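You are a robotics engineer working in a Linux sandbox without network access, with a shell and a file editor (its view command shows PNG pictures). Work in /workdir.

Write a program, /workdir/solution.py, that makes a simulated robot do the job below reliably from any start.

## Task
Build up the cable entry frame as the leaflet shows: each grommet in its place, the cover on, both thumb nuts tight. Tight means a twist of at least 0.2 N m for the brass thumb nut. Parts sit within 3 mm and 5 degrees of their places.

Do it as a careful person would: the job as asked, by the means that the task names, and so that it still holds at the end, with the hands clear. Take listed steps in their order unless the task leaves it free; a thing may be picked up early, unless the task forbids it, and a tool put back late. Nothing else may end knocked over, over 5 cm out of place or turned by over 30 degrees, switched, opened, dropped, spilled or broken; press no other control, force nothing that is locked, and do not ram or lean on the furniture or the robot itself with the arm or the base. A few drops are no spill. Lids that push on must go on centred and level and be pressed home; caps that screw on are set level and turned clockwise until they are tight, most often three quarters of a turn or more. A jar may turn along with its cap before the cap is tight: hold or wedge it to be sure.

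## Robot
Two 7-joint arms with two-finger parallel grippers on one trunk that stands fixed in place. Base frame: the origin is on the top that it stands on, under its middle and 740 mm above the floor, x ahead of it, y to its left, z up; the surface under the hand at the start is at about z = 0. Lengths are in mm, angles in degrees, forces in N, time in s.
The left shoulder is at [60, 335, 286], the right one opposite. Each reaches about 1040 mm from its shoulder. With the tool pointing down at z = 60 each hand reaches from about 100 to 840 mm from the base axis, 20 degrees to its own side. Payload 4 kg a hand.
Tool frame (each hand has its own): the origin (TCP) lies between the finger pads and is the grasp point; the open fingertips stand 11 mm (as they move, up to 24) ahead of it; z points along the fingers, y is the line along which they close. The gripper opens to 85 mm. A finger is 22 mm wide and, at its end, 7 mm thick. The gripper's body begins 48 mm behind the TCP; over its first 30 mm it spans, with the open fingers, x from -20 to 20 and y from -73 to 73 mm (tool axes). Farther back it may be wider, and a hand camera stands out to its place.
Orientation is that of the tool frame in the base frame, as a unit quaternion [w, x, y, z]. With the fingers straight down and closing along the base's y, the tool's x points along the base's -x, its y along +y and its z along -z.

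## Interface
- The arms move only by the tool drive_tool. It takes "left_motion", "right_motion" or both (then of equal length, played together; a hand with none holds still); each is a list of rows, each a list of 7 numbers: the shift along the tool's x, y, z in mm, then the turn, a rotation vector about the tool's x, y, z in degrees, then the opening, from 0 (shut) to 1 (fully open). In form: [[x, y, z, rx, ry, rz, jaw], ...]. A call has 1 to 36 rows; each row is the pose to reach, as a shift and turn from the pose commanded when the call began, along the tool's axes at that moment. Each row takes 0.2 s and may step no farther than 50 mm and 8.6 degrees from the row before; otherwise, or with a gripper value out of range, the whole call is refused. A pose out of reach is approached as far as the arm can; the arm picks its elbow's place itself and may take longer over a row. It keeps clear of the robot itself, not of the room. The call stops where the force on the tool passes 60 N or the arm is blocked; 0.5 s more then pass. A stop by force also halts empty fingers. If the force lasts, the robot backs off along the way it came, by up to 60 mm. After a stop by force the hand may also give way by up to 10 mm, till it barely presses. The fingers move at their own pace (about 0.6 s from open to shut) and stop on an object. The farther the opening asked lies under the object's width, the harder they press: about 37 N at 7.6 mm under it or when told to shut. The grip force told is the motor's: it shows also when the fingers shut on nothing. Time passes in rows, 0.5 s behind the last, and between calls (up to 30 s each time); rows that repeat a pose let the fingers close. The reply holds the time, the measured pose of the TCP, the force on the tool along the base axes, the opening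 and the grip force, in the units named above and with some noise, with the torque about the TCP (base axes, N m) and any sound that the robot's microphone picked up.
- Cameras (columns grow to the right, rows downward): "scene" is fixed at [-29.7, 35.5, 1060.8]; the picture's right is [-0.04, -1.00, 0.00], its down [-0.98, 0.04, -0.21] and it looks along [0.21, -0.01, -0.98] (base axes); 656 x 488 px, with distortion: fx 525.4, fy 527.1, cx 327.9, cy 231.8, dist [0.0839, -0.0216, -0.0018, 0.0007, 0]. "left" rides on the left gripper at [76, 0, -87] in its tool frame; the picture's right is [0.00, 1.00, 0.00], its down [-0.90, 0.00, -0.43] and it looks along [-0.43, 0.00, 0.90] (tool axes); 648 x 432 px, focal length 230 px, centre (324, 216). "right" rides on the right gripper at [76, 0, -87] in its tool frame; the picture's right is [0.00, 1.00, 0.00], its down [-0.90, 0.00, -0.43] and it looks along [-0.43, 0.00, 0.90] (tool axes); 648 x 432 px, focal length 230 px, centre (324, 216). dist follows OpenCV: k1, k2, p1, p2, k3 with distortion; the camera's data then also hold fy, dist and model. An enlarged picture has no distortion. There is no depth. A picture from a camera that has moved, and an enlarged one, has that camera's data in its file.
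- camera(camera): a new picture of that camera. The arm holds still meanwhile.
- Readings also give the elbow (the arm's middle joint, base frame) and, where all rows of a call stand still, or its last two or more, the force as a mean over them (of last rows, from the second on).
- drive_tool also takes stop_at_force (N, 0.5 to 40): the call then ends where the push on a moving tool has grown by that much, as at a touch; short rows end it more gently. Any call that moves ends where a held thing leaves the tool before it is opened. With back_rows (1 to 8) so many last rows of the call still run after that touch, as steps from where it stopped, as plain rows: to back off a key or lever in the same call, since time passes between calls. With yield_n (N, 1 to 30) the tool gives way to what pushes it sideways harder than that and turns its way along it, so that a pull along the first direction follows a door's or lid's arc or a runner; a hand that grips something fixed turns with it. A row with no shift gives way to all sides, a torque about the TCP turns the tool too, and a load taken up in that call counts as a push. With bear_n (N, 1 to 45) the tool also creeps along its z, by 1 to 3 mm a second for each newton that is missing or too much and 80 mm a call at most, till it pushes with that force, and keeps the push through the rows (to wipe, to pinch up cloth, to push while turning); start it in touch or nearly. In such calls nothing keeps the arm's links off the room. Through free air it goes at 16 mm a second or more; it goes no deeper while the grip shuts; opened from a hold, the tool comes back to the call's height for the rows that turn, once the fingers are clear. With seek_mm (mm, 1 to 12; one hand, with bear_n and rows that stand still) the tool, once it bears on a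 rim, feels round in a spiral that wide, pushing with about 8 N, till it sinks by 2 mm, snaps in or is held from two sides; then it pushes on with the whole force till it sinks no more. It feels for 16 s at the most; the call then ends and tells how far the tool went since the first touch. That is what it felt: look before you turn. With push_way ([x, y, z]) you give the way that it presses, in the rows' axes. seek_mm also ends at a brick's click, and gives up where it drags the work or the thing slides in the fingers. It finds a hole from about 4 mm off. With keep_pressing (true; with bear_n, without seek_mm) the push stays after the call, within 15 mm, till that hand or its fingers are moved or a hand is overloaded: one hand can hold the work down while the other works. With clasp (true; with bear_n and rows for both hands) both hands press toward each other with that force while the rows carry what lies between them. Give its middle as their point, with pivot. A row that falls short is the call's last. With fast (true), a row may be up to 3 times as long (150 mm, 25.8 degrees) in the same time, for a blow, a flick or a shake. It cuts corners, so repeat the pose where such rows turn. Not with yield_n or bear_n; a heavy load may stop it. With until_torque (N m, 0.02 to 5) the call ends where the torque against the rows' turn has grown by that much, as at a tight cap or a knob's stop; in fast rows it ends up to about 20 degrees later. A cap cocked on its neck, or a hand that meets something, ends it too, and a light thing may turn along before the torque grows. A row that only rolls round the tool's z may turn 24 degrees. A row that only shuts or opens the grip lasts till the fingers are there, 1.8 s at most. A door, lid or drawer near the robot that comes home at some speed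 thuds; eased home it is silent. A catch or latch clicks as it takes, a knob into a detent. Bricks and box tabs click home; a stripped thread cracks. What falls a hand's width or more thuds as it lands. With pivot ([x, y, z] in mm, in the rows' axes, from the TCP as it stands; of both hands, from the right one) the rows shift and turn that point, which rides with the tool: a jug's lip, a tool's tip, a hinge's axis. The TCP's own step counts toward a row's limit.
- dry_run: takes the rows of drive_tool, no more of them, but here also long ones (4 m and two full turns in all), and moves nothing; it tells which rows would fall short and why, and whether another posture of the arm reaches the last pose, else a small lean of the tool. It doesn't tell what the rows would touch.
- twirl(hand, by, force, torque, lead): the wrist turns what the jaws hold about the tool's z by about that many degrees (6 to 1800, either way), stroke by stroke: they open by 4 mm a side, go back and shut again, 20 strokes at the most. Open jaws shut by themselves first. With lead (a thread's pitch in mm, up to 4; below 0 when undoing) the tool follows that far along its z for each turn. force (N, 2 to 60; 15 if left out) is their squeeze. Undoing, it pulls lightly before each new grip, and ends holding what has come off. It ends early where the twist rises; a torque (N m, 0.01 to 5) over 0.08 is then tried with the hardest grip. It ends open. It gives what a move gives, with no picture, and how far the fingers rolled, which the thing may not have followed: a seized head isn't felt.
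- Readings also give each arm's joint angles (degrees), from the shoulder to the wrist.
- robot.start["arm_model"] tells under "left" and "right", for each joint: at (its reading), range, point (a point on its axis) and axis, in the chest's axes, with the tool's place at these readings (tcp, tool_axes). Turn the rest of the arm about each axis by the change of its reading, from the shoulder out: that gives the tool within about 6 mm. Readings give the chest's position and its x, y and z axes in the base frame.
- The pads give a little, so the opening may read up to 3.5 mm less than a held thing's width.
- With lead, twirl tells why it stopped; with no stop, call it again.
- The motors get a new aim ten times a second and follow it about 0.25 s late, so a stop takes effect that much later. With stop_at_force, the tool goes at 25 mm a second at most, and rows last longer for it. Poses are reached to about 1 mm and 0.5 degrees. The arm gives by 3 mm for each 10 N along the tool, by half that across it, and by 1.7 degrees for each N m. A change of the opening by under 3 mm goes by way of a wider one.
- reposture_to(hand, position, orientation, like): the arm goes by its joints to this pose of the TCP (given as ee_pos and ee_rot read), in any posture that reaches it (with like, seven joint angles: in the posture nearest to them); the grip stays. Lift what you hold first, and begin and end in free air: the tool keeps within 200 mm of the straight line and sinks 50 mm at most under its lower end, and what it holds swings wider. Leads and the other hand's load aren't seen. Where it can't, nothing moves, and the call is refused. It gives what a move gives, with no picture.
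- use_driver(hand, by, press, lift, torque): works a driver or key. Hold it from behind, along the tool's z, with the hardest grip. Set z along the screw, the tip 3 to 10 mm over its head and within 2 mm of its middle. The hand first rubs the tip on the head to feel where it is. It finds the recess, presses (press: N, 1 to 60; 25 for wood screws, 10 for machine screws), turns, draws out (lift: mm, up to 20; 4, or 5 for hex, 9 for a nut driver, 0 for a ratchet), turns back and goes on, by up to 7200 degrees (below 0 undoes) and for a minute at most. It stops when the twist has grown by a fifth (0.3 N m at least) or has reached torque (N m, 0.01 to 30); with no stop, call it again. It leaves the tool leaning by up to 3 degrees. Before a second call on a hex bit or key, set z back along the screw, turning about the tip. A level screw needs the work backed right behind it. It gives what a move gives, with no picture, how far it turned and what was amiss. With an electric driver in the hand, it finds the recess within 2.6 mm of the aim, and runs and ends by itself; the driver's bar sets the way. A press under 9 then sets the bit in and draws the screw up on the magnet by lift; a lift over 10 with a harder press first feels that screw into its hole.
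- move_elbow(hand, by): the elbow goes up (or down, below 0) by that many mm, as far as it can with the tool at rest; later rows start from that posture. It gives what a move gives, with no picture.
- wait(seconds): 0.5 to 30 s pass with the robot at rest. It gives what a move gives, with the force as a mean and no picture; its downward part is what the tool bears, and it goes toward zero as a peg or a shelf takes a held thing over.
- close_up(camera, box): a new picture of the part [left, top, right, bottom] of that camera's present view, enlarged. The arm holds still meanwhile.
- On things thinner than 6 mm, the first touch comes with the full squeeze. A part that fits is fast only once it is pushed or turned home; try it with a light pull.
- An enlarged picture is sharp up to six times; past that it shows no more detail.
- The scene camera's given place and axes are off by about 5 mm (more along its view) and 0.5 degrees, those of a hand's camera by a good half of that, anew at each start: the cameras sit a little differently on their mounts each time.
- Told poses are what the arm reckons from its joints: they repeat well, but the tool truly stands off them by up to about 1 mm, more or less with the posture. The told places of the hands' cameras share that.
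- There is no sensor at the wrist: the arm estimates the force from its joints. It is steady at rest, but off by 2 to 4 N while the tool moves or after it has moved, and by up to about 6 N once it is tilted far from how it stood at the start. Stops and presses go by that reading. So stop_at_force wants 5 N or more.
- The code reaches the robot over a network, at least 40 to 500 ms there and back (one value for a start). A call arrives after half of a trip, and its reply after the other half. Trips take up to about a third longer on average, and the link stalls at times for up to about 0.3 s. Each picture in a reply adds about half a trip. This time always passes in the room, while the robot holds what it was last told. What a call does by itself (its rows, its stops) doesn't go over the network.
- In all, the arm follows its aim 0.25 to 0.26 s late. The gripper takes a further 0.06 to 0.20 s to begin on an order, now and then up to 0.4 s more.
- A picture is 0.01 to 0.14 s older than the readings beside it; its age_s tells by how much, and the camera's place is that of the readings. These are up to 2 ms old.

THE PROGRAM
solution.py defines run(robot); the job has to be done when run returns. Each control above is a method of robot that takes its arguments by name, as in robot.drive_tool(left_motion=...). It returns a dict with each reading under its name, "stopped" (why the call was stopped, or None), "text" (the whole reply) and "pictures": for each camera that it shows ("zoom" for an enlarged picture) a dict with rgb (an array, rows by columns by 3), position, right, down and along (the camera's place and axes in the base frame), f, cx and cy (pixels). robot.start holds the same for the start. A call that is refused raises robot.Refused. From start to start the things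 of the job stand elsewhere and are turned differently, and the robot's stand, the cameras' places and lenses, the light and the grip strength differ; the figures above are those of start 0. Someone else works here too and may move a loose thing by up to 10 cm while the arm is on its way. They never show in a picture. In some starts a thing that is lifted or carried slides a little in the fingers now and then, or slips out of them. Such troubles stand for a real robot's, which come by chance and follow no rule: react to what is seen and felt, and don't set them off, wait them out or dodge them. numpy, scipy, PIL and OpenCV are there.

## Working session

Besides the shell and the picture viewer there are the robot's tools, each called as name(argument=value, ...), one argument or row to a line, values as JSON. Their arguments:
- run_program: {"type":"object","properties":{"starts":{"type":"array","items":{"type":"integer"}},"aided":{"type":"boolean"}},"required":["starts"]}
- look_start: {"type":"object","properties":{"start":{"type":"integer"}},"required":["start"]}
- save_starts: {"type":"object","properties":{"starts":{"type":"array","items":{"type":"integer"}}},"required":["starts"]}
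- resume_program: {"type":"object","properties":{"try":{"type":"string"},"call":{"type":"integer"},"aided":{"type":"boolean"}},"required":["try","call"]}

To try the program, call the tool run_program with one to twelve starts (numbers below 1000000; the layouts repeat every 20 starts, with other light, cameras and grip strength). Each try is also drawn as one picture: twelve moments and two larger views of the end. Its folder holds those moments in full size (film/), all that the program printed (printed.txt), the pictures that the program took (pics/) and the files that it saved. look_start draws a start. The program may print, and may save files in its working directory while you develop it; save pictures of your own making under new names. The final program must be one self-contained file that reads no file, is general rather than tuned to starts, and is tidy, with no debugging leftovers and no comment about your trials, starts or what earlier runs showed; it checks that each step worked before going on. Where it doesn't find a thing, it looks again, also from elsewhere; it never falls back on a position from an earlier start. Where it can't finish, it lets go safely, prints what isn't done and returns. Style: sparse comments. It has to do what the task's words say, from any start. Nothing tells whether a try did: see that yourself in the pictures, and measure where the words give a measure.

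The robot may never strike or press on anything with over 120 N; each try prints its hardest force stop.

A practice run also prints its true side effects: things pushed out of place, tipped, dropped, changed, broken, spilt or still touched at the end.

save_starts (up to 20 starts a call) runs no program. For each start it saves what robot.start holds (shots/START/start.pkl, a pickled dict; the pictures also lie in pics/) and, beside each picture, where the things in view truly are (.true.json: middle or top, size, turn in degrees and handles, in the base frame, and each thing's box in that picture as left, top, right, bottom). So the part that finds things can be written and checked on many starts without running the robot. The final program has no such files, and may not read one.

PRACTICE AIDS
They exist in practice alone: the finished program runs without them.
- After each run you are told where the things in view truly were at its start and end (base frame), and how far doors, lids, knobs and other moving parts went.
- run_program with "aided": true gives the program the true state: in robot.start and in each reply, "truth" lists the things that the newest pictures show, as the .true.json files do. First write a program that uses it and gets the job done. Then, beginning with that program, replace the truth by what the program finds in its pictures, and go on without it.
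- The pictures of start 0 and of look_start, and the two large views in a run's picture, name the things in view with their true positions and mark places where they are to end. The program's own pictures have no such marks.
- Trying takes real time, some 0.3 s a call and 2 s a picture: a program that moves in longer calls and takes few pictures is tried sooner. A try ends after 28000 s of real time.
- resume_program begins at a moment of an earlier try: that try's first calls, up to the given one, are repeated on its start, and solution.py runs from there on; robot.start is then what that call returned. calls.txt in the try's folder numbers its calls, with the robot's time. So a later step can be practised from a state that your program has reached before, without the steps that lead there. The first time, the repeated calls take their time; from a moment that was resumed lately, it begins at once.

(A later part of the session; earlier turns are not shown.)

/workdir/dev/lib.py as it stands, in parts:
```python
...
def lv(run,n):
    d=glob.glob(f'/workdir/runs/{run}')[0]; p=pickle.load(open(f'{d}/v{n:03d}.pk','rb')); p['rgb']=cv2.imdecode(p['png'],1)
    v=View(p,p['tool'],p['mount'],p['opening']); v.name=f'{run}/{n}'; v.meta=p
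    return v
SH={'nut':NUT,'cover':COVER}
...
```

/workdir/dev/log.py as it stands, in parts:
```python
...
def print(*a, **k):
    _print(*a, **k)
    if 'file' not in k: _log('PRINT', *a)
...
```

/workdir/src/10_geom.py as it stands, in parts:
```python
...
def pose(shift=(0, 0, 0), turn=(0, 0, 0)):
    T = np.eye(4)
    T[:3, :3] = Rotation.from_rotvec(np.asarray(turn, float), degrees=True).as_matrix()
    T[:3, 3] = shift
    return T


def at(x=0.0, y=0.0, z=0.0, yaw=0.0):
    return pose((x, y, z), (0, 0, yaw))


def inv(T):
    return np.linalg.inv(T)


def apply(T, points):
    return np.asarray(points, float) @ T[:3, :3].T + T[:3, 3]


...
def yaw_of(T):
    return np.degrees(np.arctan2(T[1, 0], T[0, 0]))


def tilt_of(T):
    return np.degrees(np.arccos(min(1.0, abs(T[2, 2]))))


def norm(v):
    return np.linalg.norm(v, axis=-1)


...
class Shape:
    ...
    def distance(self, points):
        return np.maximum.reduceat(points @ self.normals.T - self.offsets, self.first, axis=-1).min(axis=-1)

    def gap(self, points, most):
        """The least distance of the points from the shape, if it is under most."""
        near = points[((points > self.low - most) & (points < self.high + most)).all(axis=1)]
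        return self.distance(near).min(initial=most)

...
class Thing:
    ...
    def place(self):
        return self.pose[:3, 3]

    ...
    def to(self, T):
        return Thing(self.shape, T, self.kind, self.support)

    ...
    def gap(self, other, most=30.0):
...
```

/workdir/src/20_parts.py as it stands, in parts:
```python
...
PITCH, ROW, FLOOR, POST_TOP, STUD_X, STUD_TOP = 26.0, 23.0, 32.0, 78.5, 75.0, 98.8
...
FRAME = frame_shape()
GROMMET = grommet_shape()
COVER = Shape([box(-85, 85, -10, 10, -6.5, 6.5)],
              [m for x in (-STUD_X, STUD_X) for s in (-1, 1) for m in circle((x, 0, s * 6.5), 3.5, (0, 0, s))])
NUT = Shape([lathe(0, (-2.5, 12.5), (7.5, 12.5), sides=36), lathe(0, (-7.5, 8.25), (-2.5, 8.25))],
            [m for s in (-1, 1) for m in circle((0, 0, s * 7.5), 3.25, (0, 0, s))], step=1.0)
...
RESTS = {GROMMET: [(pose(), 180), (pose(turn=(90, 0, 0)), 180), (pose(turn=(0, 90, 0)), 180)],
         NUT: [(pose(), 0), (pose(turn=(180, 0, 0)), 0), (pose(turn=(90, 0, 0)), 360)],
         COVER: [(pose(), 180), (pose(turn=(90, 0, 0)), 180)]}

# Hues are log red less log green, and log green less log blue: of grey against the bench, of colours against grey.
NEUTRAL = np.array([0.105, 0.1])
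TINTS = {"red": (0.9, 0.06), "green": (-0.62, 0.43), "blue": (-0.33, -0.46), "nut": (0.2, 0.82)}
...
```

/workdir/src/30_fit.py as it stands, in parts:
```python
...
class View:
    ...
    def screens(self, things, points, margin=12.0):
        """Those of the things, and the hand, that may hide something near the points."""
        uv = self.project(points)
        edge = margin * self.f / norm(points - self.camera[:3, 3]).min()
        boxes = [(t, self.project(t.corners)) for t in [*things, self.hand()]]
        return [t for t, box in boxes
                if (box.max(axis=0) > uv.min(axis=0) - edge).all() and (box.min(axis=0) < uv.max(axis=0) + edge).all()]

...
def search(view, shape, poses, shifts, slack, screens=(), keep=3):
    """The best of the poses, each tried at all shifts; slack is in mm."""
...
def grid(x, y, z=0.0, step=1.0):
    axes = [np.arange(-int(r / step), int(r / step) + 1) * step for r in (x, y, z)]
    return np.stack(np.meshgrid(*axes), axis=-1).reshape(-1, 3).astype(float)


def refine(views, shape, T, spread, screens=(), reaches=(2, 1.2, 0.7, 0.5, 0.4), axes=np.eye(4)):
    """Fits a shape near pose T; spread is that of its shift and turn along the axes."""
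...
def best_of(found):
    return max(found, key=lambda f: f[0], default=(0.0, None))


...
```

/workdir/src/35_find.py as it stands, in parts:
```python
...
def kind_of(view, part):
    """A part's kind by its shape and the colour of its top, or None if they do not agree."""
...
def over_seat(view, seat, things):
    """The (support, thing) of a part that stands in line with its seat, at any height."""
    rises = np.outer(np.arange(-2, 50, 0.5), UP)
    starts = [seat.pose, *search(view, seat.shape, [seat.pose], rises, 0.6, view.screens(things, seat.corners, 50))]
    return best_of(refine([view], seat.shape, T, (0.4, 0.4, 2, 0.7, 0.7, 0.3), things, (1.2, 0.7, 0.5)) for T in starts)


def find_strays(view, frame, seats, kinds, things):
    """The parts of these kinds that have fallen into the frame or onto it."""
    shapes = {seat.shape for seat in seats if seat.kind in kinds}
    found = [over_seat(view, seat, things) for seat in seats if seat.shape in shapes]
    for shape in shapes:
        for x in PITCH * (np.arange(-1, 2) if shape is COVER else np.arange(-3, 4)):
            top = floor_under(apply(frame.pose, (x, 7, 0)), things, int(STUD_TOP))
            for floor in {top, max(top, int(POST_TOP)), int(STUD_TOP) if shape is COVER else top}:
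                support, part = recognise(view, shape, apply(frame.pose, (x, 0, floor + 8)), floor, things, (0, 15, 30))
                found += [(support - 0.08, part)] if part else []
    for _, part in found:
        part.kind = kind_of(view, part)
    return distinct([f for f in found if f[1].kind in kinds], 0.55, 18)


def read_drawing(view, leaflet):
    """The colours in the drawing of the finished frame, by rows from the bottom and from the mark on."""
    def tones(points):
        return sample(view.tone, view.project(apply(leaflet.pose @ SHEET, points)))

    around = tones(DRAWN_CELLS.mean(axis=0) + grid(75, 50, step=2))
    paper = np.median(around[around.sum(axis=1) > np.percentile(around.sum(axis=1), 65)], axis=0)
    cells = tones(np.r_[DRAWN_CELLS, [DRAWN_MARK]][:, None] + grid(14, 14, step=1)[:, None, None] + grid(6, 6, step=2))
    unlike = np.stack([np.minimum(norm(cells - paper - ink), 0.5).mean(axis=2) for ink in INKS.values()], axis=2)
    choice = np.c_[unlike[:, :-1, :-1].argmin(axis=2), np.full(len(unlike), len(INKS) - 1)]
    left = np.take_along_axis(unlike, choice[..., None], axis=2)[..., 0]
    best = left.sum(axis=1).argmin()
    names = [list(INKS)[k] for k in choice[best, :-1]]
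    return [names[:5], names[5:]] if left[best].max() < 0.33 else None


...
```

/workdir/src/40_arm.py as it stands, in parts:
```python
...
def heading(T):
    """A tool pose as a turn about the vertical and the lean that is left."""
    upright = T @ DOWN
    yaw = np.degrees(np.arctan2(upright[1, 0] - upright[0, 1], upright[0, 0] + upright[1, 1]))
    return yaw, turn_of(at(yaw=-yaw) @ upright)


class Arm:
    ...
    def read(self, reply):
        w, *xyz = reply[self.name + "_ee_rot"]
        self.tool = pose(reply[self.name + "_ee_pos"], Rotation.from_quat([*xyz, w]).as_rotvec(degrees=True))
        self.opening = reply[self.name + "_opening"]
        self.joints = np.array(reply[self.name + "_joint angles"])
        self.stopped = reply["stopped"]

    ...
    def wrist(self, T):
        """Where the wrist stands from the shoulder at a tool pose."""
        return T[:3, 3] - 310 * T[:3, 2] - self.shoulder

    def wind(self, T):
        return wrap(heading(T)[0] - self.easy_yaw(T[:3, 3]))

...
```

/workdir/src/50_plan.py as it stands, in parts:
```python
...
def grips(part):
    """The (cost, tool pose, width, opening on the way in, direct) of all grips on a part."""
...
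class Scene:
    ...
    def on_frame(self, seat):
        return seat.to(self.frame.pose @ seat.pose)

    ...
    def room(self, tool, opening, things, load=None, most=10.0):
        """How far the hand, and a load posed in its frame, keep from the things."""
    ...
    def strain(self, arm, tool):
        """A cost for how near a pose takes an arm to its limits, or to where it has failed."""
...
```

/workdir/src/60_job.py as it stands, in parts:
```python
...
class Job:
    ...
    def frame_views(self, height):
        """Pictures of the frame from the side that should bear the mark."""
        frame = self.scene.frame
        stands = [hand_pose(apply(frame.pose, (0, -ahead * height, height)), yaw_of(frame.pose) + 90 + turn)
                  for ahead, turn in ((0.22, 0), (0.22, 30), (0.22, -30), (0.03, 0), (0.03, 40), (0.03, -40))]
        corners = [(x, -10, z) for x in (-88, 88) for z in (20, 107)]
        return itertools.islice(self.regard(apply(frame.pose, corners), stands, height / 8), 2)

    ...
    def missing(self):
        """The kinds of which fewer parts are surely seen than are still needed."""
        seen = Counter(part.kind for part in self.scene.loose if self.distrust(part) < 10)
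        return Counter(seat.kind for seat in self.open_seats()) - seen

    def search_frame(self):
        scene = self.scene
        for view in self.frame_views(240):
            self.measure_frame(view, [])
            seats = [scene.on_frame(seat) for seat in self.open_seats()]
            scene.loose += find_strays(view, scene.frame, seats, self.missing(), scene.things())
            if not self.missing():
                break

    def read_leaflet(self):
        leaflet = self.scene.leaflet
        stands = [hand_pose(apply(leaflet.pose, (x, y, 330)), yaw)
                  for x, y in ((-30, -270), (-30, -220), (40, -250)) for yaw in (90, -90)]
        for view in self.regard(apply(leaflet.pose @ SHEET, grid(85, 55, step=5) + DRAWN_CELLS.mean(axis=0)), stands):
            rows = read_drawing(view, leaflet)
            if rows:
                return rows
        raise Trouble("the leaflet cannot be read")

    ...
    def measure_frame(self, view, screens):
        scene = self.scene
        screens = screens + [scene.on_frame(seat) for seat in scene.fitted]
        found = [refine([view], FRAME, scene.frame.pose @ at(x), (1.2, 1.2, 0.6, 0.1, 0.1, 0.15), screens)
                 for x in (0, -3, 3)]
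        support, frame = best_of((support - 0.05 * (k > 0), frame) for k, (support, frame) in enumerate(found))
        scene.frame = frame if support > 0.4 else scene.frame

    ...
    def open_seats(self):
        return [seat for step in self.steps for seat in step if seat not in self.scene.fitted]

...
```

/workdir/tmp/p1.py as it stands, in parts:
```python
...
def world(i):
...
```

```bash
cd /workdir && python - <<'E'
p='src/35_find.py'; s=open(p).read()
a=s.index('def find_strays'); b=s.index('def read_drawing')
s=s[:a]+'''def on_top(view, frame, shape, things):
    """The (support, thing) pairs of this shape that may lie cocked in the frame or across it."""
    yaws, leans = STRAY_TURNS[shape]
    turns = [frame.pose @ at(yaw=yaw) @ pose(turn=(0, lean, 0)) @ rest
             for yaw in yaws for lean in leans for rest, _ in RESTS[shape]]
    cells = grid(13, 1.5, 33, 1.5) * (1, 3, 1) + (0, 0, 76)
    for x in PITCH * np.arange(-3, 4):
        places = apply(frame.pose, cells + (x, 0, 0))
        clear = np.min([t.shape.distance(apply(inv(t.pose), places)) for t in things], axis=0) - shape.high.min()
        places = places[(clear > -2) & (clear < (22 if shape is COVER else 8))]
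        middle = places.mean(axis=0)
        poses = [pose(middle - frame.place) @ T for T in turns]
        for T in search(view, shape, poses, places - middle, 0.9, view.screens(things, places), 4):
            yield refine([view], shape, T, (2, 1.5, 2, 6, 6, 6), things, axes=frame.pose)


def find_strays(view, frame, seats, kinds, things):
    """The parts of these kinds that have fallen into the frame or onto it."""
    shapes = {seat.shape for seat in seats if seat.kind in kinds}
    found = [over_seat(view, seat, things) for seat in seats if seat.shape in shapes]
    found += [(support - 0.08, part) for shape in shapes for support, part in on_top(view, frame, shape, things)
              if abs(apply(inv(frame.pose), part.place)[1]) < 9 and all(t.gap(part) > -3.5 for t in things)]
    for _, part in found:
        part.kind = kind_of(view, part)
    return distinct([f for f in found if f[1].kind in kinds], 0.55, 100 if shapes == {COVER} else 18)


'''+s[b:]
open(p,'w').write(s)
p='src/20_parts.py'; s=open(p).read()
s=s.replace('''
# Hues are''','''STRAY_TURNS = {GROMMET: (range(-90, 90, 18), range(-45, 46, 15)), NUT: (range(0, 180, 45), range(-40, 41, 20)),
               COVER: (range(-21, 22, 3), range(-12, 13, 6))}

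# Hues are''',1)
open(p,'w').write(s)
E
cat > tmp/f4.py <<'E'
exec(open('dev/lib.py').read())
import time
ROWS=[['grey','blue','black','grey','red'],['green','red','grey','blue','black']]
ALL=[Thing(GROMMET, at((c - 2) * PITCH, 0, FLOOR + (r + 0.5) * ROW), k) for r,row in enumerate(ROWS) for c,k in enumerate(row)]+[Thing(COVER, at(z=POST_TOP + 6.5), "cover")]+[Thing(NUT, at(x, 0, POST_TOP + 20.5), "nut") for x in (-STUD_X, STUD_X)]
CASES=[(42,53,'black'),(42,54,'black'),(42,35,'grey'),(43,44,'grey'),(43,80,'cover'),(43,93,'nut'),(46,41,'blue'),(48,53,'green'),(48,84,'cover'),(48,95,'nut'),(56,40,'green'),(56,87,'cover'),(24,29,'grey'),(24,30,'grey'),(38,60,'grey'),(38,61,'grey'),(41,159,'cover'),(56,73,'nut')]
for r,n,kind in CASES[int(sys.argv[1])::2]:
    v=lv(f'017_start{r}',n); frame=Thing(FRAME,v.meta['frame']); fitted=[Thing(SH.get(k,GROMMET),frame.pose@p,k) for k,p in v.meta['fitted']]
    frame=best_of(refine([v], FRAME, frame.pose @ at(x), (1.2, 1.2, 0.6, 0.1, 0.1, 0.15), fitted) for x in (0,-3,3))[1]
    fitted=[Thing(SH.get(k,GROMMET),frame.pose@p,k) for k,p in v.meta['fitted']]
    seats=[s.to(frame.pose@s.pose) for s in ALL if not any(np.allclose(s.pose,p) for k,p in v.meta['fitted'])]
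    things=[frame]+fitted; t0=time.process_time()
    allf=[]; od=distinct
    def distinct(f,*a): allf.extend(f); return od(f,*a)
    got=find_strays(v,frame,seats,{kind:1},things); distinct=od
    print(r,n,kind,'%.0fs'%(time.process_time()-t0),len(got),[('%.2f'%s,apply(inv(frame.pose),p.place).round().tolist(),(inv(frame.pose)@p.pose)[2,:3].round(1).tolist()) for s,p in sorted(allf,key=lambda f:-f[0])[:3]],flush=True)
E
export OMP_NUM_THREADS=1 OPENBLAS_NUM_THREADS=1; python tmp/f4.py 0 > tmp/o0 2>&1 & python tmp/f4.py 1 > tmp/o1 2>&1; wait; cat tmp/o0 tmp/o1
```

```text
42 53 black 11s 1 [('0.82', [51.0, 1.0, 84.0], [-0.7, -0.1, -0.7]), ('0.82', [51.0, 1.0, 84.0], [0.7, -0.1, 0.7]), ('0.41', [49.0, -5.0, 65.0], [0.2, 1.0, -0.0])]
42 35 grey 11s 1 [('0.93', [26.0, 0.0, 44.0], [0.0, 0.0, 1.0]), ('0.70', [25.0, -4.0, 53.0], [-0.0, 0.0, 1.0]), ('0.61', [26.0, -4.0, 52.0], [-0.3, 0.9, 0.0])]
43 80 cover 11s 1 [('1.00', [0.0, 0.0, 85.0], [0.0, 0.0, 1.0]), ('0.92', [0.0, 0.0, 85.0], [0.0, 0.0, 1.0]), ('0.92', [0.0, 0.0, 85.0], [-0.0, 0.0, 1.0])]
46 41 blue 11s 1 [('0.74', [0.0, -4.0, 75.0], [-0.0, -0.0, 1.0]), ('0.70', [-0.0, -0.0, 67.0], [0.0, 0.0, 1.0]), ('0.59', [0.0, -5.0, 75.0], [-0.4, 0.9, 0.0])]
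48 84 cover 11s 1 [('0.96', [0.0, -0.0, 84.0], [0.0, -0.0, 1.0]), ('0.92', [0.0, -0.0, 85.0], [0.0, 0.0, 1.0]), ('0.92', [0.0, -0.0, 85.0], [0.0, -0.0, 1.0])]
56 40 green 11s 1 [('0.72', [-26.0, 0.0, 67.0], [0.0, 0.0, 1.0]), ('0.65', [-26.0, 0.0, 67.0], [-0.0, 0.0, 1.0]), ('0.52', [-26.0, -0.0, 67.0], [-0.0, 1.0, 0.0])]
24 29 grey 11s 1 [('0.56', [0.0, 0.0, 46.0], [-0.5, 0.9, 0.0]), ('0.46', [-49.0, -5.0, 64.0], [-0.0, 1.0, 0.1]), ('0.44', [26.0, -5.0, 61.0], [-0.7, 0.8, -0.0])]
38 60 grey 10s 0 []
41 159 cover 11s 0 []
42 54 black 11s 2 [('0.68', [51.0, 4.0, 77.0], [-0.7, -0.0, -0.7]), ('0.68', [51.0, 4.0, 77.0], [0.7, -0.0, 0.7]), ('0.56', [2.0, -6.0, 63.0], [-0.4, 0.9, -0.0])]
43 44 grey 11s 1 [('0.66', [0.0, -0.0, 67.0], [-0.0, -0.0, 1.0]), ('0.63', [-0.0, -5.0, 78.0], [-0.5, 0.9, 0.0]), ('0.59', [0.0, -5.0, 75.0], [-0.4, 0.9, 0.0])]
/workdir/src/35_find.py:241: RuntimeWarning: Mean of empty slice.
  middle = places.mean(axis=0)
numpy/_core/_methods.py:136: RuntimeWarning: invalid value encountered in divide
  ret = um.true_divide(
Traceback (most recent call last):
  File "/workdir/tmp/f4.py", line 14, in <module>
    got=find_strays(v,frame,seats,{kind:1},things); distinct=od
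  File "/workdir/src/35_find.py", line 251, in find_strays
    found += [(support - 0.08, part) for shape in shapes for support, part in on_top(view, frame, shape, things)
                                                                              ~~~~~~^^^^^^^^^^^^^^^^^^^^^^^^^^^^
  File "/workdir/src/35_find.py", line 243, in on_top
    for T in search(view, shape, poses, places - middle, 0.9, view.screens(things, places), 4):
                                                              ~~~~~~~~~~~~^^^^^^^^^^^^^^^^
  File "/workdir/src/30_fit.py", line 44, in screens
    edge = margin * self.f / norm(points - self.camera[:3, 3]).min()
                             ~~~~~~~~~~~~~~~~~~~~~~~~~~~~~~~~~~~~~^^
ValueError: zero-size array to reduction operation minimum which has no identity
```

```bash
cd /workdir && python - <<'E'
p='src/35_find.py'; s=open(p).read()
a=s.index('def on_top'); b=s.index('def read_drawing')
s=s[:a]+'''def on_top(view, frame, shape, things):
    """Guesses at where a part of this shape lies cocked in the frame or across it."""
    yaws, leans = STRAY_TURNS[shape]
    turns = [frame.pose @ at(yaw=yaw) @ pose(turn=(0, lean, 0)) @ rest
             for yaw in yaws for lean in leans for rest, _ in RESTS[shape]]
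    for x in PITCH * np.arange(-3, 4):
        places = apply(frame.pose, grid(13, 1.5, 36, 1.5) * (1, 3, 1) + (x, 0, 78))
        clear = np.min([t.shape.distance(apply(inv(t.pose), places)) for t in things], axis=0) - shape.high.min()
        places = places[(clear > -2) & (clear < (22 if shape is COVER else 8))]
        if len(places):
            middle = places.mean(axis=0)
            poses = [pose(middle - frame.place) @ T for T in turns]
            yield from search(view, shape, poses, places - middle, 0.9, view.screens(things, places), 4)


def find_strays(views, frame, seats, kinds, things):
    """The parts of these kinds that have fallen into the frame or onto it."""
    shapes, found = {seat.shape for seat in seats if seat.kind in kinds}, []
    for view, shape in itertools.product(views, shapes):
        seen = [over_seat(view, seat, things) for seat in seats if seat.shape is shape]
        for T in on_top(view, frame, shape, things):
            support, part = refine(views, shape, T, (2, 1.5, 2, 6, 6, 6), things, axes=frame.pose)
            if abs(apply(inv(frame.pose), part.place)[1]) < 9 and all(t.gap(part) > -3.5 for t in things):
                seen.append((support - 0.1, part))
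        found += [(support, Thing(shape, part.pose, kind_of(view, part))) for support, part in seen]
    strays = distinct([f for f in found if f[1].kind in kinds], 0.55, 18)
    return [part for k, part in enumerate(strays) if [p.kind for p in strays[:k]].count(part.kind) < kinds[part.kind]]


'''+s[b:]
open(p,'w').write(s)
p='src/60_job.py'; s=open(p).read()
a=s.index('    def search_frame'); b=s.index('    def read_leaflet')
s=s[:a]+'''    def search_frame(self):
        scene, views = self.scene, list(self.frame_views(240))
        for view in views:
            self.measure_frame(view, [])
        seats = [scene.on_frame(seat) for seat in self.open_seats()]
        scene.loose += find_strays(views, scene.frame, seats, self.missing(), scene.things())

'''+s[b:]
open(p,'w').write(s)
p='tmp/f4.py'; s=open(p).read()
s=s.replace("got=find_strays(v,","got=find_strays([v]+([lv(f'017_start{r}',n+1)] if (r,n) in TWO else []),")
s=s.replace("for r,n,kind in","CASES=[c for c in CASES if c[:2] not in((42,54),(24,30),(38,61))]+[(42,63,'black')]\nTWO=[(42,53),(42,63),(24,29),(38,60),(41,159),(56,73)]\nfor r,n,kind in")
open(p,'w').write(s)
E
export OMP_NUM_THREADS=1 OPENBLAS_NUM_THREADS=1; python tmp/f4.py 0 > tmp/o0 2>&1 & python tmp/f4.py 1 > tmp/o1 2>&1; wait; cat tmp/o0 tmp/o1
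```

```text
42 53 black 26s 0 [('0.52', [51.0, 1.0, 83.0], [0.7, -0.1, 0.7]), ('0.51', [51.0, 1.0, 83.0], [-0.7, -0.1, -0.7]), ('0.50', [1.0, -5.0, 64.0], [-0.4, 0.9, 0.0])]
43 44 grey 12s 1 [('0.66', [0.0, -0.0, 67.0], [-0.0, -0.0, 1.0]), ('0.62', [-0.0, -5.0, 79.0], [-0.5, 0.9, 0.0]), ('0.53', [0.0, -4.0, 75.0], [0.0, 0.0, 1.0])]
43 93 nut 3s 1 [('0.76', [49.0, 0.0, 100.0], [0.0, 0.0, 1.0]), ('0.76', [49.0, 0.0, 100.0], [-0.0, 0.0, 1.0]), ('0.76', [49.0, 0.0, 100.0], [-0.0, 0.0, 1.0])]
48 53 green 11s 1 [('0.77', [-52.0, -0.0, 67.0], [0.0, 0.0, 1.0]), ('0.56', [-50.0, -5.0, 78.0], [-0.5, 0.9, 0.0]), ('0.56', [-51.0, -4.0, 75.0], [0.0, 0.0, 1.0])]
48 95 nut 3s 1 [('0.80', [-75.0, 0.0, 106.0], [0.0, -0.0, 1.0]), ('0.73', [-75.0, 0.0, 105.0], [-0.0, -0.0, 1.0]), ('0.73', [-75.0, 0.0, 105.0], [0.0, -0.0, 1.0])]
56 87 cover 13s 1 [('0.98', [0.0, 0.0, 85.0], [0.0, 0.0, 1.0]), ('0.88', [0.0, 1.0, 84.0], [-0.0, 0.0, 1.0]), ('0.86', [0.0, 0.0, 85.0], [-0.0, 0.0, 1.0])]
38 60 grey 24s 0 []
56 73 nut 8s 0 []
42 35 grey 13s 1 [('0.93', [26.0, 0.0, 44.0], [0.0, 0.0, 1.0]), ('0.65', [25.0, -4.0, 54.0], [-0.0, 0.0, 1.0]), ('0.59', [26.0, -4.0, 52.0], [-0.3, 0.9, 0.0])]
43 80 cover 12s 1 [('1.00', [0.0, 0.0, 85.0], [0.0, 0.0, 1.0]), ('0.90', [0.0, 0.0, 85.0], [-0.0, 0.0, 1.0]), ('0.90', [-1.0, 0.0, 85.0], [0.0, 0.0, 1.0])]
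46 41 blue 13s 1 [('0.72', [0.0, -4.0, 75.0], [-0.0, -0.0, 1.0]), ('0.70', [-0.0, -0.0, 67.0], [0.0, 0.0, 1.0]), ('0.56', [0.0, -4.0, 73.0], [-0.4, 0.9, 0.0])]
48 84 cover 12s 1 [('0.96', [0.0, -0.0, 84.0], [0.0, -0.0, 1.0]), ('0.90', [0.0, -0.0, 85.0], [0.0, 0.0, 1.0]), ('0.90', [0.0, -0.0, 85.0], [0.0, -0.0, 1.0])]
56 40 green 12s 1 [('0.72', [-26.0, 0.0, 67.0], [0.0, 0.0, 1.0]), ('0.63', [-26.0, -0.0, 67.0], [-0.0, 0.0, 1.0]), ('0.51', [-26.0, -0.0, 67.0], [0.0, 1.0, 0.0])]
24 29 grey 26s 0 [('0.42', [-49.0, -5.0, 63.0], [-0.4, 0.9, -0.0]), ('0.42', [-49.0, -5.0, 63.0], [-0.4, 0.9, -0.0]), ('0.42', [0.0, 0.0, 46.0], [-0.5, 0.9, 0.0])]
41 159 cover 25s 0 [('0.15', [-70.0, -5.0, 83.0], [-0.0, -0.0, 1.0])]
42 63 black 21s 1 [('0.70', [50.0, 1.0, 84.0], [-0.7, -0.1, -0.7]), ('0.61', [50.0, 0.0, 85.0], [0.7, -0.1, 0.7]), ('0.61', [50.0, 0.0, 85.0], [-0.7, -0.1, -0.7])]
```

```bash
cd /workdir && python - <<'E'
p='src/35_find.py'; s=open(p).read()
a=s.index('def find_strays'); b=s.index('def read_drawing')
s=s[:a]+'''def find_strays(view, frame, seats, kinds, things):
    """The parts of these kinds, and no more than so many, that have fallen into the frame or onto it."""
    shapes = {seat.shape for seat in seats if seat.kind in kinds}
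    found = [over_seat(view, seat, things) for seat in seats if seat.shape in shapes]
    for shape in shapes:
        for T in on_top(view, frame, shape, things):
            support, part = refine([view], shape, T, (2, 1.5, 2, 6, 6, 6), things, axes=frame.pose)
            aside = abs(apply(inv(frame.pose), part.place)[1])
            found += [(support - 0.13 - 0.015 * aside, part)] * all(t.gap(part) > -3.5 for t in things)
    for _, part in found:
        part.kind = kind_of(view, part)
    return [part for kind, count in kinds.items()
            for part in distinct([f for f in found if f[1].kind == kind], 0.55, 18)[:count]]


'''+s[b:]
open(p,'w').write(s)
p='src/60_job.py'; s=open(p).read()
a=s.index('    def search_frame'); b=s.index('    def read_leaflet')
s=s[:a]+'''    def search_frame(self):
        scene = self.scene
        for view in self.frame_views(240):
            self.measure_frame(view, [])
            seats = [scene.on_frame(seat) for seat in self.open_seats()]
            scene.loose += find_strays(view, scene.frame, seats, self.missing(), scene.things())
            if not self.missing():
                break

'''+s[b:]
open(p,'w').write(s)
E
W=200 tmp/L 017_start56 385 900 | grep -v "over_seat\|park\|release\|clear_hand\|recognise\|> survey\|= survey\|look_again\|> insert\|measure_load\|= insert True" | head -40
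```

```text
 387.1 138 = find_strays (<green [210.8 16.4 67. ] yaw-89.9 z[0.0, 0.01, 1.0] s1.00>){'green': 1}
 387.1 138 = choose (<green [210.8 16.4 67. ] yaw-89.9 z[0.0, 0.01, 1.0] s1.00>, <green [-52. 0. 66.5] yaw0.0 z[0.0, 0.0, 1.0] s1.00>)
 423.1 139 > take (<grasp left [[210.4 16.2 86.7] h91.0 [-0.2 -0.2]] w20 j34 direct=True>, <green [210.4 16.3 67.6] yaw91.0 z[0.0, -0.0, 1.0] s1.00>)
 441.3 139 = follow left 2 [[209.4 42. 86.5] h90.2 [-0.4 0.1]] err[-0.6 -0.7 3.7] F[0.1, 1.2, 2.3] Tz-0.03 o19.9 g24.7 q[31, 31, -43, 126, 38, 36, -11] FAILED stopped in row 2 (left hand): the force o
 444.5 140 = choose (<grey [380.4 -19.7 11.1] yaw65.4 z[-0.01, -0.1, 0.99] s0.59>, <grey [ 0. 0. 66.5] yaw0.0 z[0.0, 0.0, 1.0] s1.00>)
 449.5 141 > take (<grasp left [[379.1 -20.1 31.5] h66.0 [-0.3 -0.2]] w20 j34 direct=True>, <grey [379.2 -20.1 12.4] yaw66.0 z[0.0, -0.01, 1.0] s1.00>)
 469.3 141 = follow left 2 [[209.7 -9.8 86.8] h90.2 [-0.7 -0.4]] err[-0. -0.3 3.7] F[0.0, 0.0, 1.2] Tz0.01 o19.9 g24.4 q[37, 35, -42, 117, 37, 41, -13] FAILED stopped in row 2 (left hand): the force o
 472.7 142 = choose (<black [116.1 32.6 11.7] yaw154.9 z[-0.0, 0.0, 1.0] s0.78>, <black [52. 0. 66.5] yaw0.0 z[0.0, 0.0, 1.0] s1.00>)
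 480.0 143 > take (<grasp left [[120.3 29.2 30.7] h155.0 [ -0.1 -15.1]] w20 j34 direct=False>, <black [115.8 31.4 12.2] yaw155.0 z[0.0, -0.0, 1.0] s1.00>)
 489.9 144 > put_down ()
 498.4 144 = follow left 2 [[304. 1.7 30.7] h155.0 [ -0.3 -15.1]] err[-0.5 -0.1 3.7] F[0.0, 0.6, 2.7] Tz-0.04 o19.9 g24.9 q[32, 49, -26, 98, 16, 52, -40] FAILED stopped in row 2 (left hand): the force
 501.7 144 = choose (<black [299.5 3.9 12.2] yaw154.9 z[0.0, -0.0, 1.0] s1.00>, <black [52. 0. 66.5] yaw0.0 z[0.0, 0.0, 1.0] s1.00>)
 504.7 145 > take (<grasp left [[299.9 4.1 31.6] h155.0 [-0.2 -0. ]] w20 j34 direct=True>, <black [299.9 4.2 12.5] yaw155.0 z[0.0, -0.0, 1.0] s1.00>)
 529.1 146 = choose (<red [ 203.5 -394.7 11.8] yaw0.3 z[0.01, -0.01, 1.0] s0.65>, <red [-26. 0. 66.5] yaw0.0 z[0.0, 0.0, 1.0] s1.00>)
 536.2 148 > take (<grasp left [[ 203.5 -384.7 29.4] h90.0 [-0.4 29.9]] w25 j39 direct=False>, <red [ 203.7 -394.2 13. ] yaw0.2 z[0.01, 0.0, 1.0] s1.00>)
 545.8 148 > put_down ()
 552.5 148 = follow left 2 [[ 299.8 -370.7 29.1] h90.2 [-0.2 32.4]] err[-0.1 -1.3 3.9] F[3.9, -0.9, -1.8] Tz-0.41 o25.2 g26.4 q[49, 64, -35, 74, 43, 22, -5] FAILED stopped in row 2 (left hand): the fo
 556.0 149 = choose (<red [ 300. -381.4 12.5] yaw0.1 z[0.0, -0.0, 1.0] s1.00>, <red [-26. 0. 66.5] yaw0.0 z[0.0, 0.0, 1.0] s1.00>)
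 568.2 149 UNWIND left [ 47.5 60.5 -38. 73.9 41.3 26.2 -3.4] -> [-102.6 -10.3 -95.7 90.4 -10.3 88.3 97.3] True [[379.9 280. 380.2] h89.8 [-0.3 -0. ]]
 579.1 150 > take (<grasp right [[ 300.2 -382. 31.1] h-179.8 [-0.1 0.2]] w20 j34 direct=True>, <red [ 300.3 -382. 12. ] yaw0.2 z[0.0, 0.0, 1.0] s1.00>)
 604.6 151 PRINT Looking again: there is no room to take: blue grommet
 632.2 177 = choose (<blue [246.4 282.2 15.6] yaw146.9 z[0.0, 0.0, 1.0] s0.70>, <blue [26. 0. 66.5] yaw0.0 z[0.0, 0.0, 1.0] s1.00>)
 673.3 178 > take (<grasp right [[239.9 271.9 34.8] h-123.2 [ 0.1 30.2]] w25 j39 direct=False>, <blue [245.8 280.8 16.3] yaw146.7 z[-0.0, -0.0, 1.0] s1.00>)
 683.2 178 > put_down ()
 691.5 178 = follow right 2 [[302.1 65.9 30.5] h-83.2 [ 0.1 33.2]] err[0.8 0.9 4. ] F[1.8, -0.8, 3.2] Tz0.25 o25.2 g27.9 q[58, 44, 24, 127, 77, -44, -28] FAILED stopped in row 2 (right hand): the forc
 694.9 179 = choose (<blue [300.8 77. 12.5] yaw-173.2 z[0.0, -0.01, 1.0] s1.00>, <blue [26. 0. 66.5] yaw0.0 z[0.0, 0.0, 1.0] s1.00>)
 700.9 179 > take (<grasp right [[301.1 78. 31.3] h-172.9 [0. 0.2]] w20 j34 direct=True>, <blue [301.1 78. 12.1] yaw7.1 z[0.0, -0.0, 1.0] s1.00>)
710.4 UNREACHED right row 5 (row 5: the arm would meet the robot's body; short by 6.0 mm and 3.0 degrees; another posture of the ar
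710.4 UNREACHED right row 5 (row 5: the arm would meet the robot's body; short by 7.0 mm and 4.0 degrees; another posture of the ar
 715.6 179 = follow right 12 [[301.4 76.2 269. ] h-172.7 [0. 0.2]] err[ 0.4 -1.6 -111. ] F[1.5, 0.8, 1.9] Tz0.0 o19.9 g26.3 q[98, 68, 118, 84, 112, -117, -176] FAILED 
 715.6 179 UNWIND right [ 102.1 70.5 88.3 100.7 109. -84.7 -175.2] -> [ 98. 68. 117.5 84.3 111.9 -117.4 -175.5] False [[301.4 76.2 269. ] h-172.7 [0. 0.2]]
 715.6 179 = insert False
 715.6 179 PRINT Looking again: the blue grommet does not go into its seat
 715.6 179 > put_down ()
 722.9 180 = follow right 2 [[300.6 77. 31.4] h-172.7 [0.1 0.2]] err[0.4 1. 3.7] F[0.2, 0.9, 1.3] Tz0.08 o19.9 g26.3 q[102, 79, 90, 102, 101, -87, -172] FAILED stopped in row 2 (right hand): the force
726.1 UNREACHED right row 5, 6, 7 (row 5: joint 6, 7 at its end (1 is at the shoulder); short by 11.0 mm and 0.0 degrees; another p
726.1 UNREACHED right row 5, 6, 7 (row 5: joint 6, 7 at its end (1 is at the shoulder); short by 11.0 mm and 0.0 degrees; another p
 730.9 180 = follow right 12 [[300.4 75.2 278.3] h-172.2 [0.1 0.4]] err[ -0.2 -1.8 -101.7] F[-0.3, -1.8, 1.5] Tz0.03 o28.7 g0.0 q[98, 67, 118, 84, 113, -117, -175] FAILED 
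 730.9 180 UNWIND right [ 102.3 74.9 93.5 100.9 105.5 -90.3 -173.5] -> [ 98.4 66.9 117.7 83.6 112.9 -117.4 -175.4] False [[300.4 75.2 278.3] h-172.2 [0.1 0.4]]
730.9 UNREACHED right row 1, 2, 3 (row 1: joint 6, 7 at its end (1 is at the shoulder); short by 18.0 mm and 0.0 degrees; another p
```

```bash
cd /workdir && W=210 tmp/L 017_start56 673 800 a | grep "follow\|UNW\|PRINT\|> " | sed 's/err.*o[0-9.]* g[-0-9.]*//' | cut -c1-150; W=170 tmp/L 017_start56 731 800 s | grep "^ <"; grep "= survey" -A16 runs/017_start56/log.txt | grep "<nut\|<blue\|survey" | cut -c1-120
```

```text
 673.3 177 = follow right 27 [[240. 271.9 81.9] h-123.1 [-0.3 30.2]]  q[70, 44, -13, 98, 65, 21, -78] 
 673.3 178 > take (<grasp right [[239.9 271.9 34.8] h-123.2 [ 0.1 30.2]] w25 j39 direct=False>, <blue [245.8 280.8 16.3] yaw146.7 z[-0.0, -0.0, 1.0] s
 676.8 178 = follow right 2 [[239.7 271.5 69.9] h-123.3 [ 0.2 30.4]]  q[72, 45, -10, 99, 67, 19, -82] 
 679.6 178 = follow right 2 [[239.8 271.7 34.6] h-123.3 [ 0.2 30.4]]  q[76, 48, -5, 100, 76, 15, -94] 
 681.4 178 = follow right 2 [[239.9 271.8 34.7] h-123.3 [ 0.2 30.4]]  q[76, 48, -5, 100, 76, 15, -94] 
 683.2 178 = follow right 4 [[239.3 272. 79.8] h-123.3 [ 0.2 30.4]]  q[70, 44, -14, 98, 67, 22, -81] 
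 683.2 178 > put_down ()
 688.7 178 = follow right 12 [[301.7 65.4 54.5] h-83.3 [-0.2 32.4]]  q[59, 40, 25, 126, 84, -42, -36] 
 691.5 178 = follow right 2 [[302.1 65.9 30.5] h-83.2 [ 0.1 33.2]]  q[58, 44, 24, 127, 77, -44, -28] FAILED stopped in row 2 (right hand): the force o
 691.5 178 > release ()
 693.2 179 = follow right 2 [[302.2 66. 30.5] h-83.2 [ 0.1 33.2]]  q[58, 44, 24, 127, 77, -44, -28] 
 694.9 179 = follow right 3 [[302.1 65.5 75.4] h-83.2 [ 0.1 33.2]]  q[58, 36, 24, 126, 87, -41, -39] 
 700.9 179 = follow right 20 [[301.2 77. 76.1] h-173.1 [-0.6 0. ]]  q[102, 70, 88, 101, 109, -84, -175] 
 700.9 179 > take (<grasp right [[301.1 78. 31.3] h-172.9 [0. 0.2]] w20 j34 direct=True>, <blue [301.1 78. 12.1] yaw7.1 z[0.0, -0.0, 1.0] s1.00>)
 704.2 179 = follow right 2 [[301.3 78.6 66.6] h-173.1 [0. 0.3]]  q[102, 71, 87, 101, 108, -83, -176] 
 706.9 179 = follow right 2 [[301.2 77.8 31.3] h-172.5 [0.1 0.2]]  q[101, 74, 84, 102, 105, -81, -174] 
 708.7 179 = follow right 2 [[301.1 77.9 31.4] h-172.5 [0.1 0.2]]  q[101, 74, 84, 102, 105, -81, -174] 
 710.4 179 = follow right 4 [[300.9 77.7 76.5] h-172.5 [0.1 0.2]]  q[102, 70, 88, 101, 109, -85, -175] 
 710.4 179 > insert (<blue [26. 0. 66.5] yaw0.0 z[0.0, 0.0, 1.0] s1.00>)
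 715.6 179 = follow right 12 [[301.4 76.2 269. ] h-172.7 [0. 0.2]]  q[98, 68, 118, 84, 112, -117, -176] FAILED 
 715.6 179 UNWIND right [ 102.1 70.5 88.3 100.7 109. -84.7 -175.2] -> [ 98. 68. 117.5 84.3 111.9 -117.4 -175.5] False [[301.4 76.2 269. ] h-172.7 [0. 
 715.6 179 PRINT Looking again: the blue grommet does not go into its seat
 715.6 179 > clear_hand ()
 715.6 179 > put_down ()
 720.5 180 = follow right 11 [[299.5 76.6 55.6] h-172.5 [0. 0.2]]  q[102, 78, 94, 102, 102, -91, -172] 
 722.9 180 = follow right 2 [[300.6 77. 31.4] h-172.7 [0.1 0.2]]  q[102, 79, 90, 102, 101, -87, -172] FAILED stopped in row 2 (right hand): the force 
 722.9 180 > release ()
 724.5 180 = follow right 2 [[300.6 77. 31.4] h-172.7 [0.1 0.2]]  q[102, 79, 90, 102, 101, -87, -172] 
 726.1 180 = follow right 3 [[300.6 77.1 76.8] h-172.7 [0. 0.2]]  q[102, 75, 94, 101, 106, -90, -174] 
 726.1 180 > survey ()
 730.9 180 = follow right 12 [[300.4 75.2 278.3] h-172.2 [0.1 0.4]]  q[98, 67, 118, 84, 113, -117, -175] FAILED 
 730.9 180 UNWIND right [ 102.3 74.9 93.5 100.9 105.5 -90.3 -173.5] -> [ 98.4 66.9 117.7 83.6 112.9 -117.4 -175.4] False [[300.4 75.2 278.3] h-172.2 [
 734.3 180 = follow right 5 [[300.6 73.4 285.8] h-172.2 [-0.4 0.6]]  q[98, 66, 118, 83, 113, -118, -175] FAILED 
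 734.3 180 UNWIND right [ 98.4 66.9 117.7 83.6 112.9 -117.4 -175.4] -> [ 98.4 66. 118. 83.4 113.2 -117.6 -175.2] False [[300.6 73.4 285.8] h-172.2 [-0
 734.3 180 > park (right)
 735.5 180 = follow right 5 [[300.9 71.8 296.5] h-171.7 [-0.4 0.5]]  q[98, 64, 118, 82, 114, -118, -175] FAILED 
 735.5 180 UNWIND right [ 98.4 66. 118. 83.4 113.2 -117.6 -175.2] -> [ 98.4 64.3 117.5 82.2 114.5 -117.6 -175.4] False [[300.9 71.8 296.5] h-171.7 [-0
 738.9 180 = follow right 4 [[301.6 70.2 305.4] h-171.6 [-0.8 0.7]]  q[98, 63, 118, 82, 115, -118, -175] FAILED 
 758.5 180 UNWIND right [ 98.4 64.3 117.5 82.2 114.5 -117.6 -175.4] -> [27.9 0.7 19.8 92.3 -0.3 86.8 81.9] True [[ 380.1 -280.3 380.4] h-90.0 [0.1 0.1
 762.9 180 = follow right 11 [[ 300.2 -519.8 329.9] h-90.0 [0.1 0.1]]  q[7, -2, 45, 104, 1, 78, 128] 
 766.0 180 = follow left 8 [[369.8 399.6 330.4] h90.1 [-0.1 -0.1]]  q[-81, 25, -96, 99, 25, 84, 72] 
 771.5 180 = follow left 11 [[369.7 100.1 330. ] h90.1 [-0.1 -0.1]]  q[-11, 23, -69, 89, 22, 83, 31] 
 771.5 194 > search_frame ()
 771.5 194 > park (left)
 791.3 194 = follow left 14 [[299.6 520.4 329.4] h90.1 [-0.1 -0.1]]  q[-101, 41, -111, 101, 38, 95, 77] 
 791.3 194 > park (right)
 793.8 194 = follow right 4 [[ 299.7 -519.9 330.1] h-90.0 [0.1 0.1]]  q[7, -2, 45, 104, 1, 78, 128] 
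 799.7 194 = follow left 21 [[157.5 -9.9 240.2] h30.3 [0. 0.1]]  q[-58, -21, -112, 106, -22, 67, 103] 
 799.7 222 > park (left)
 < [516.9 -47.4 0.1] yaw-92.7 z[-0.0, -0.0, 1.0] s1.00>
 < [622.9 0. 0. ] yaw0.0 z[0.0, 0.0, 1.0] s1.00>
 < [210.6 225.6 -0.2] yaw89.9 z[0.0, 0.0, 1.0] s1.00>
 <cover [378.8 151.4 6.5] yaw90.6 z[-0.0, -0.0, 1.0] s1.00>
 <blue [300.8 78. 11.5] yaw7.7 z[0.02, 0.0, 1.0] s0.71>
  45.7    34   = survey < [210.2  -9.4  -0.5] yaw-90.2 z[-0.0, 0.0, 1.0] s1.00>
      <nut [325.6 -82.3   7.3] yaw-0.0 z[0.02, -0.01, 1.0] s1.00>
      <nut [ 360.2 -208.4    7. ] yaw0.2 z[0.0, 0.01, 1.0] s0.81>
      <blue [246.3 282.3  15.8] yaw145.8 z[-0.0, -0.01, 1.0] s0.77>
      <blue [328.8 -35.3  11.8] yaw-3.8 z[0.02, -0.01, 1.0] s0.72>
 349.1    76   = survey < [210.1 -10.1   0.2] yaw-90.0 z[-0.0, 0.0, 1.0] s1.00>
      <nut [325.8 -82.2   7.3] yaw0.0 z[0.02, -0.01, 1.0] s1.00>
      <nut [ 360.5 -208.3    6.9] yaw0.2 z[0.0, 0.01, 1.0] s0.81>
      <blue [246.3 282.8  15.4] yaw145.1 z[-0.01, -0.01, 1.0] s0.79>
 632.2   176   = survey < [210.1 -10.2  -0.2] yaw-89.9 z[-0.0, 0.0, 1.0] s1.00>
      <nut [325.2 -82.5   7.4] yaw-0.0 z[-0.02, -0.02, 1.0] s0.84>
      <nut [ 360.2 -208.7    7.1] yaw-0.2 z[-0.01, -0.0, 1.0] s0.83>
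      <blue [246.4 282.2  15.6] yaw146.9 z[0.0, 0.0, 1.0] s0.70>
 632.2   177   = choose (<blue [246.4 282.2  15.6] yaw146.9 z[0.0, 0.0, 1.0] s0.70>, <blue [26.   0.  66.5] yaw0.0 z[0.0
 771.5   194   = survey < [210.1 -10.2  -0.2] yaw-89.9 z[-0.0, 0.0, 1.0] s1.00>
      <blue [300.8  78.   11.5] yaw7.7 z[0.02, 0.0, 1.0] s0.71>
 946.6   272   = survey < [210.3  -9.4   0.2] yaw-89.9 z[-0.0, 0.0, 1.0] s1.00>
      <nut [325.2 -82.3   7.4] yaw-0.0 z[-0.01, -0.0, 1.0] s0.85>
      <nut [ 360.2 -208.7    7.1] yaw-0.3 z[0.0, -0.01, 1.0] s0.79>
1065.6   411   = survey < [211.  -10.3   0.1] yaw-90.0 z[-0.0, 0.0, 1.0] s1.00>
      <nut [279.7  38.7   6.9] yaw0.0 z[-0.0, -0.0, 1.0] s0.89>
      <nut [ 360.2 -208.6    7.1] yaw-0.2 z[-0.0, -0.01, 1.0] s0.80>
1065.6   411   = choose (<nut [ 360.2 -208.6    7.1] yaw-0.2 z[-0.0, -0.01, 1.0] s0.80>, <nut [-75.   0.  99.] yaw0.0 z[
1093.7   411   = look_again <nut [ 359.8 -209.3    7.4] yaw0.3 z[0.0, 0.01, 1.0] s1.00>
1093.7   411 > take (<grasp right [[ 359.7 -209.4   28.8] h-90.0 [0.2 0.3]] w25 j39 direct=True>, <nut [ 359.8 -209.3   
1320.2   444   = survey < [210.4 -10.3   0.1] yaw-90.0 z[-0.0, 0.0, 1.0] s1.00>
      <nut [259.9  -1.6   7.1] yaw0.3 z[-0.0, 0.0, 1.0] s0.82>
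1320.2   444   = choose (<nut [259.9  -1.6   7.1] yaw0.3 z[-0.0, 0.0, 1.0] s0.82>, <nut [75.  0. 99.] yaw0.0 z[0.0, 0.0,
1358.0   445   = look_again <nut [259.4  -2.2   8. ] yaw0.0 z[0.01, 0.0, 1.0] s1.00>
1358.0   446 > take (<grasp left [[259.2  -2.3  29.4] h180.0 [-0.3  0.5]] w25 j39 direct=True>, <nut [259.4  -2.2   8. ]
1397.8   469   = survey < [210.4 -10.3   0.1] yaw-90.0 z[-0.0, 0.0, 1.0] s1.00>
      <nut [260.2   3.6   7.1] yaw-0.1 z[0.0, -0.0, 1.0] s0.85>
1397.8   473   = choose (<nut [260.2   3.6   7.1] yaw-0.1 z[0.0, -0.0, 1.0] s0.85>, <nut [75.  0. 99.] yaw0.0 z[0.0, 0.0
1435.4   478   = look_again <nut [260.    2.6   7.1] yaw-0.0 z[0.0, -0.0, 1.0] s1.00>
1435.4   479 > take (<grasp right [[270.2  -3.4  30.4] h-30.0 [ 0.1 29.7]] w25 j39 direct=False>, <nut [260.    2.6   7.
```

```bash
cd /workdir && cat > tmp/f5.py <<'E'
exec(open('tmp/p1.py').read().split("\nif __name__")[0])
job=world(16); sc=job.scene; job.active=job.arms[1]
part=[p for p in sc.loose if norm(p.place[:2]-[246,282])<9][0]; print(part.place,yaw_of(part.pose),[a.shoulder for a in job.arms])
sc.loose=[p for p in sc.loose if p.shape is not GROMMET or p is part]
seat=job.open_seats()[1]
for dy in(-2,0,2):
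    p=part.to(part.pose@at(yaw=dy)); things=sc.things(but=part); out=[]
    for cost,tool,w,j,fits in grips(p):
        for arm in job.arms:
            s=sc.strain(arm,tool)
            if j==w+14 and cost%1==0 or j==w+14 and cost%1==.5: out.append((arm.name,round(w),round(heading(tool)[0]),round(tilt_of(tool)),round(tool[2,3]),'span %.0f wind %.0f'%(norm(arm.wrist(tool)),arm.wind(tool)),round(s,1),round(sc.room(tool,j,things),1)))
    print(dy,[o for o in out if np.isfinite(o[-2])and o[-1]>0][:6]); 
    if dy==0:
        seen=set()
        for o in out:
            if o[0]=='left' and o[3] in(15,30,45) and o[:4]+o[5:6] not in seen and len(seen)<26 and o[4]<38: seen.add(o[:4]+o[5:6]); print(o)
E
python tmp/f5.py 2>&1 | cut -c1-400
```

```text
[246.  281.   15.5] 147.0 [array([ 60. , 330.1, 285.7]), array([  60. , -329.9,  285.7])]
-2 [('right', 25, -125, 0, 34, 'span 641 wind -30', np.float64(1.4), 10.0), ('right', 25, -125, 0, 39, 'span 642 wind -30', np.float64(1.5), 10.0), ('right', 25, -125, 0, 41, 'span 642 wind -30', np.float64(1.5), 10.0), ('right', 25, -125, 15, 34, 'span 560 wind -30', 0.0, 10.0), ('right', 25, -125, 15, 39, 'span 560 wind -30', 0.0, 10.0), ('right', 25, -125, 15, 41, 'span 559 wind -30', 0.0, 10.0
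0 [('right', 25, -123, 0, 34, 'span 641 wind -28', np.float64(1.4), 10.0), ('right', 25, -123, 0, 39, 'span 642 wind -28', np.float64(1.5), 10.0), ('right', 25, -123, 0, 41, 'span 642 wind -28', np.float64(1.5), 10.0), ('right', 25, -123, 15, 34, 'span 559 wind -28', 0.0, 10.0), ('right', 25, -123, 15, 39, 'span 559 wind -28', 0.0, 10.0), ('right', 25, -123, 15, 41, 'span 558 wind -28', 0.0, 10.0)
('left', 25, -123, 15, 34, 'span 190 wind 85', inf, 10.0)
('left', 25, -123, 15, 34, 'span 238 wind 82', inf, 10.0)
('left', 25, -123, 30, 32, 'span 211 wind 87', inf, 10.0)
('left', 25, -123, 30, 36, 'span 213 wind 87', inf, 10.0)
('left', 25, -123, 30, 32, 'span 290 wind 81', np.float64(0.0), 10.0)
('left', 25, -123, 30, 36, 'span 292 wind 80', 0.0, 10.0)
('left', 25, -123, 45, 29, 'span 254 wind 88', np.float64(2.4), np.float64(3.6))
('left', 25, -123, 45, 32, 'span 256 wind 89', np.float64(2.3), np.float64(1.7))
('left', 25, -123, 45, 34, 'span 257 wind 89', np.float64(2.2), np.float64(1.8))
('left', 25, -123, 45, 29, 'span 347 wind 80', 0.0, 10.0)
('left', 25, -123, 45, 32, 'span 350 wind 79', 0.0, 10.0)
('left', 25, -123, 45, 34, 'span 351 wind 79', 0.0, 10.0)
('left', 25, 57, 15, 34, 'span 238 wind -98', inf, 10.0)
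('left', 25, 57, 15, 34, 'span 190 wind -95', inf, 10.0)
('left', 25, 57, 30, 32, 'span 290 wind -99', np.float64(0.0), 10.0)
('left', 25, 57, 30, 36, 'span 292 wind -100', 0.0, 10.0)
('left', 25, 57, 30, 32, 'span 211 wind -93', inf, 10.0)
('left', 25, 57, 30, 36, 'span 213 wind -93', inf, 10.0)
('left', 25, 57, 45, 29, 'span 347 wind -100', 0.0, 10.0)
('left', 25, 57, 45, 32, 'span 350 wind -101', np.float64(0.1), 10.0)
('left', 25, 57, 45, 34, 'span 351 wind -101', np.float64(0.1), 10.0)
('left', 25, 57, 45, 29, 'span 254 wind -92', np.float64(2.4), np.float64(3.6))
('left', 25, 57, 45, 32, 'span 256 wind -91', np.float64(2.3), np.float64(1.7))
('left', 25, 57, 45, 34, 'span 257 wind -91', np.float64(2.2), np.float64(1.8))
('left', 20, -33, 15, 34, 'span 279 wind 174', inf, 10.0)
('left', 20, -33, 15, 34, 'span 124 wind 173', inf, np.float64(-9.0))
2 [('right', 25, -121, 0, 34, 'span 641 wind -26', np.float64(1.4), 10.0), ('right', 25, -121, 0, 39, 'span 642 wind -26', np.float64(1.5), 10.0), ('right', 25, -121, 0, 41, 'span 642 wind -26', np.float64(1.5), 10.0), ('right', 25, -121, 15, 34, 'span 558 wind -26', 0.0, 10.0), ('right', 25, -121, 15, 39, 'span 558 wind -26', 0.0, 10.0), ('right', 25, -121, 15, 41, 'span 557 wind -26', 0.0, 10.0)
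```

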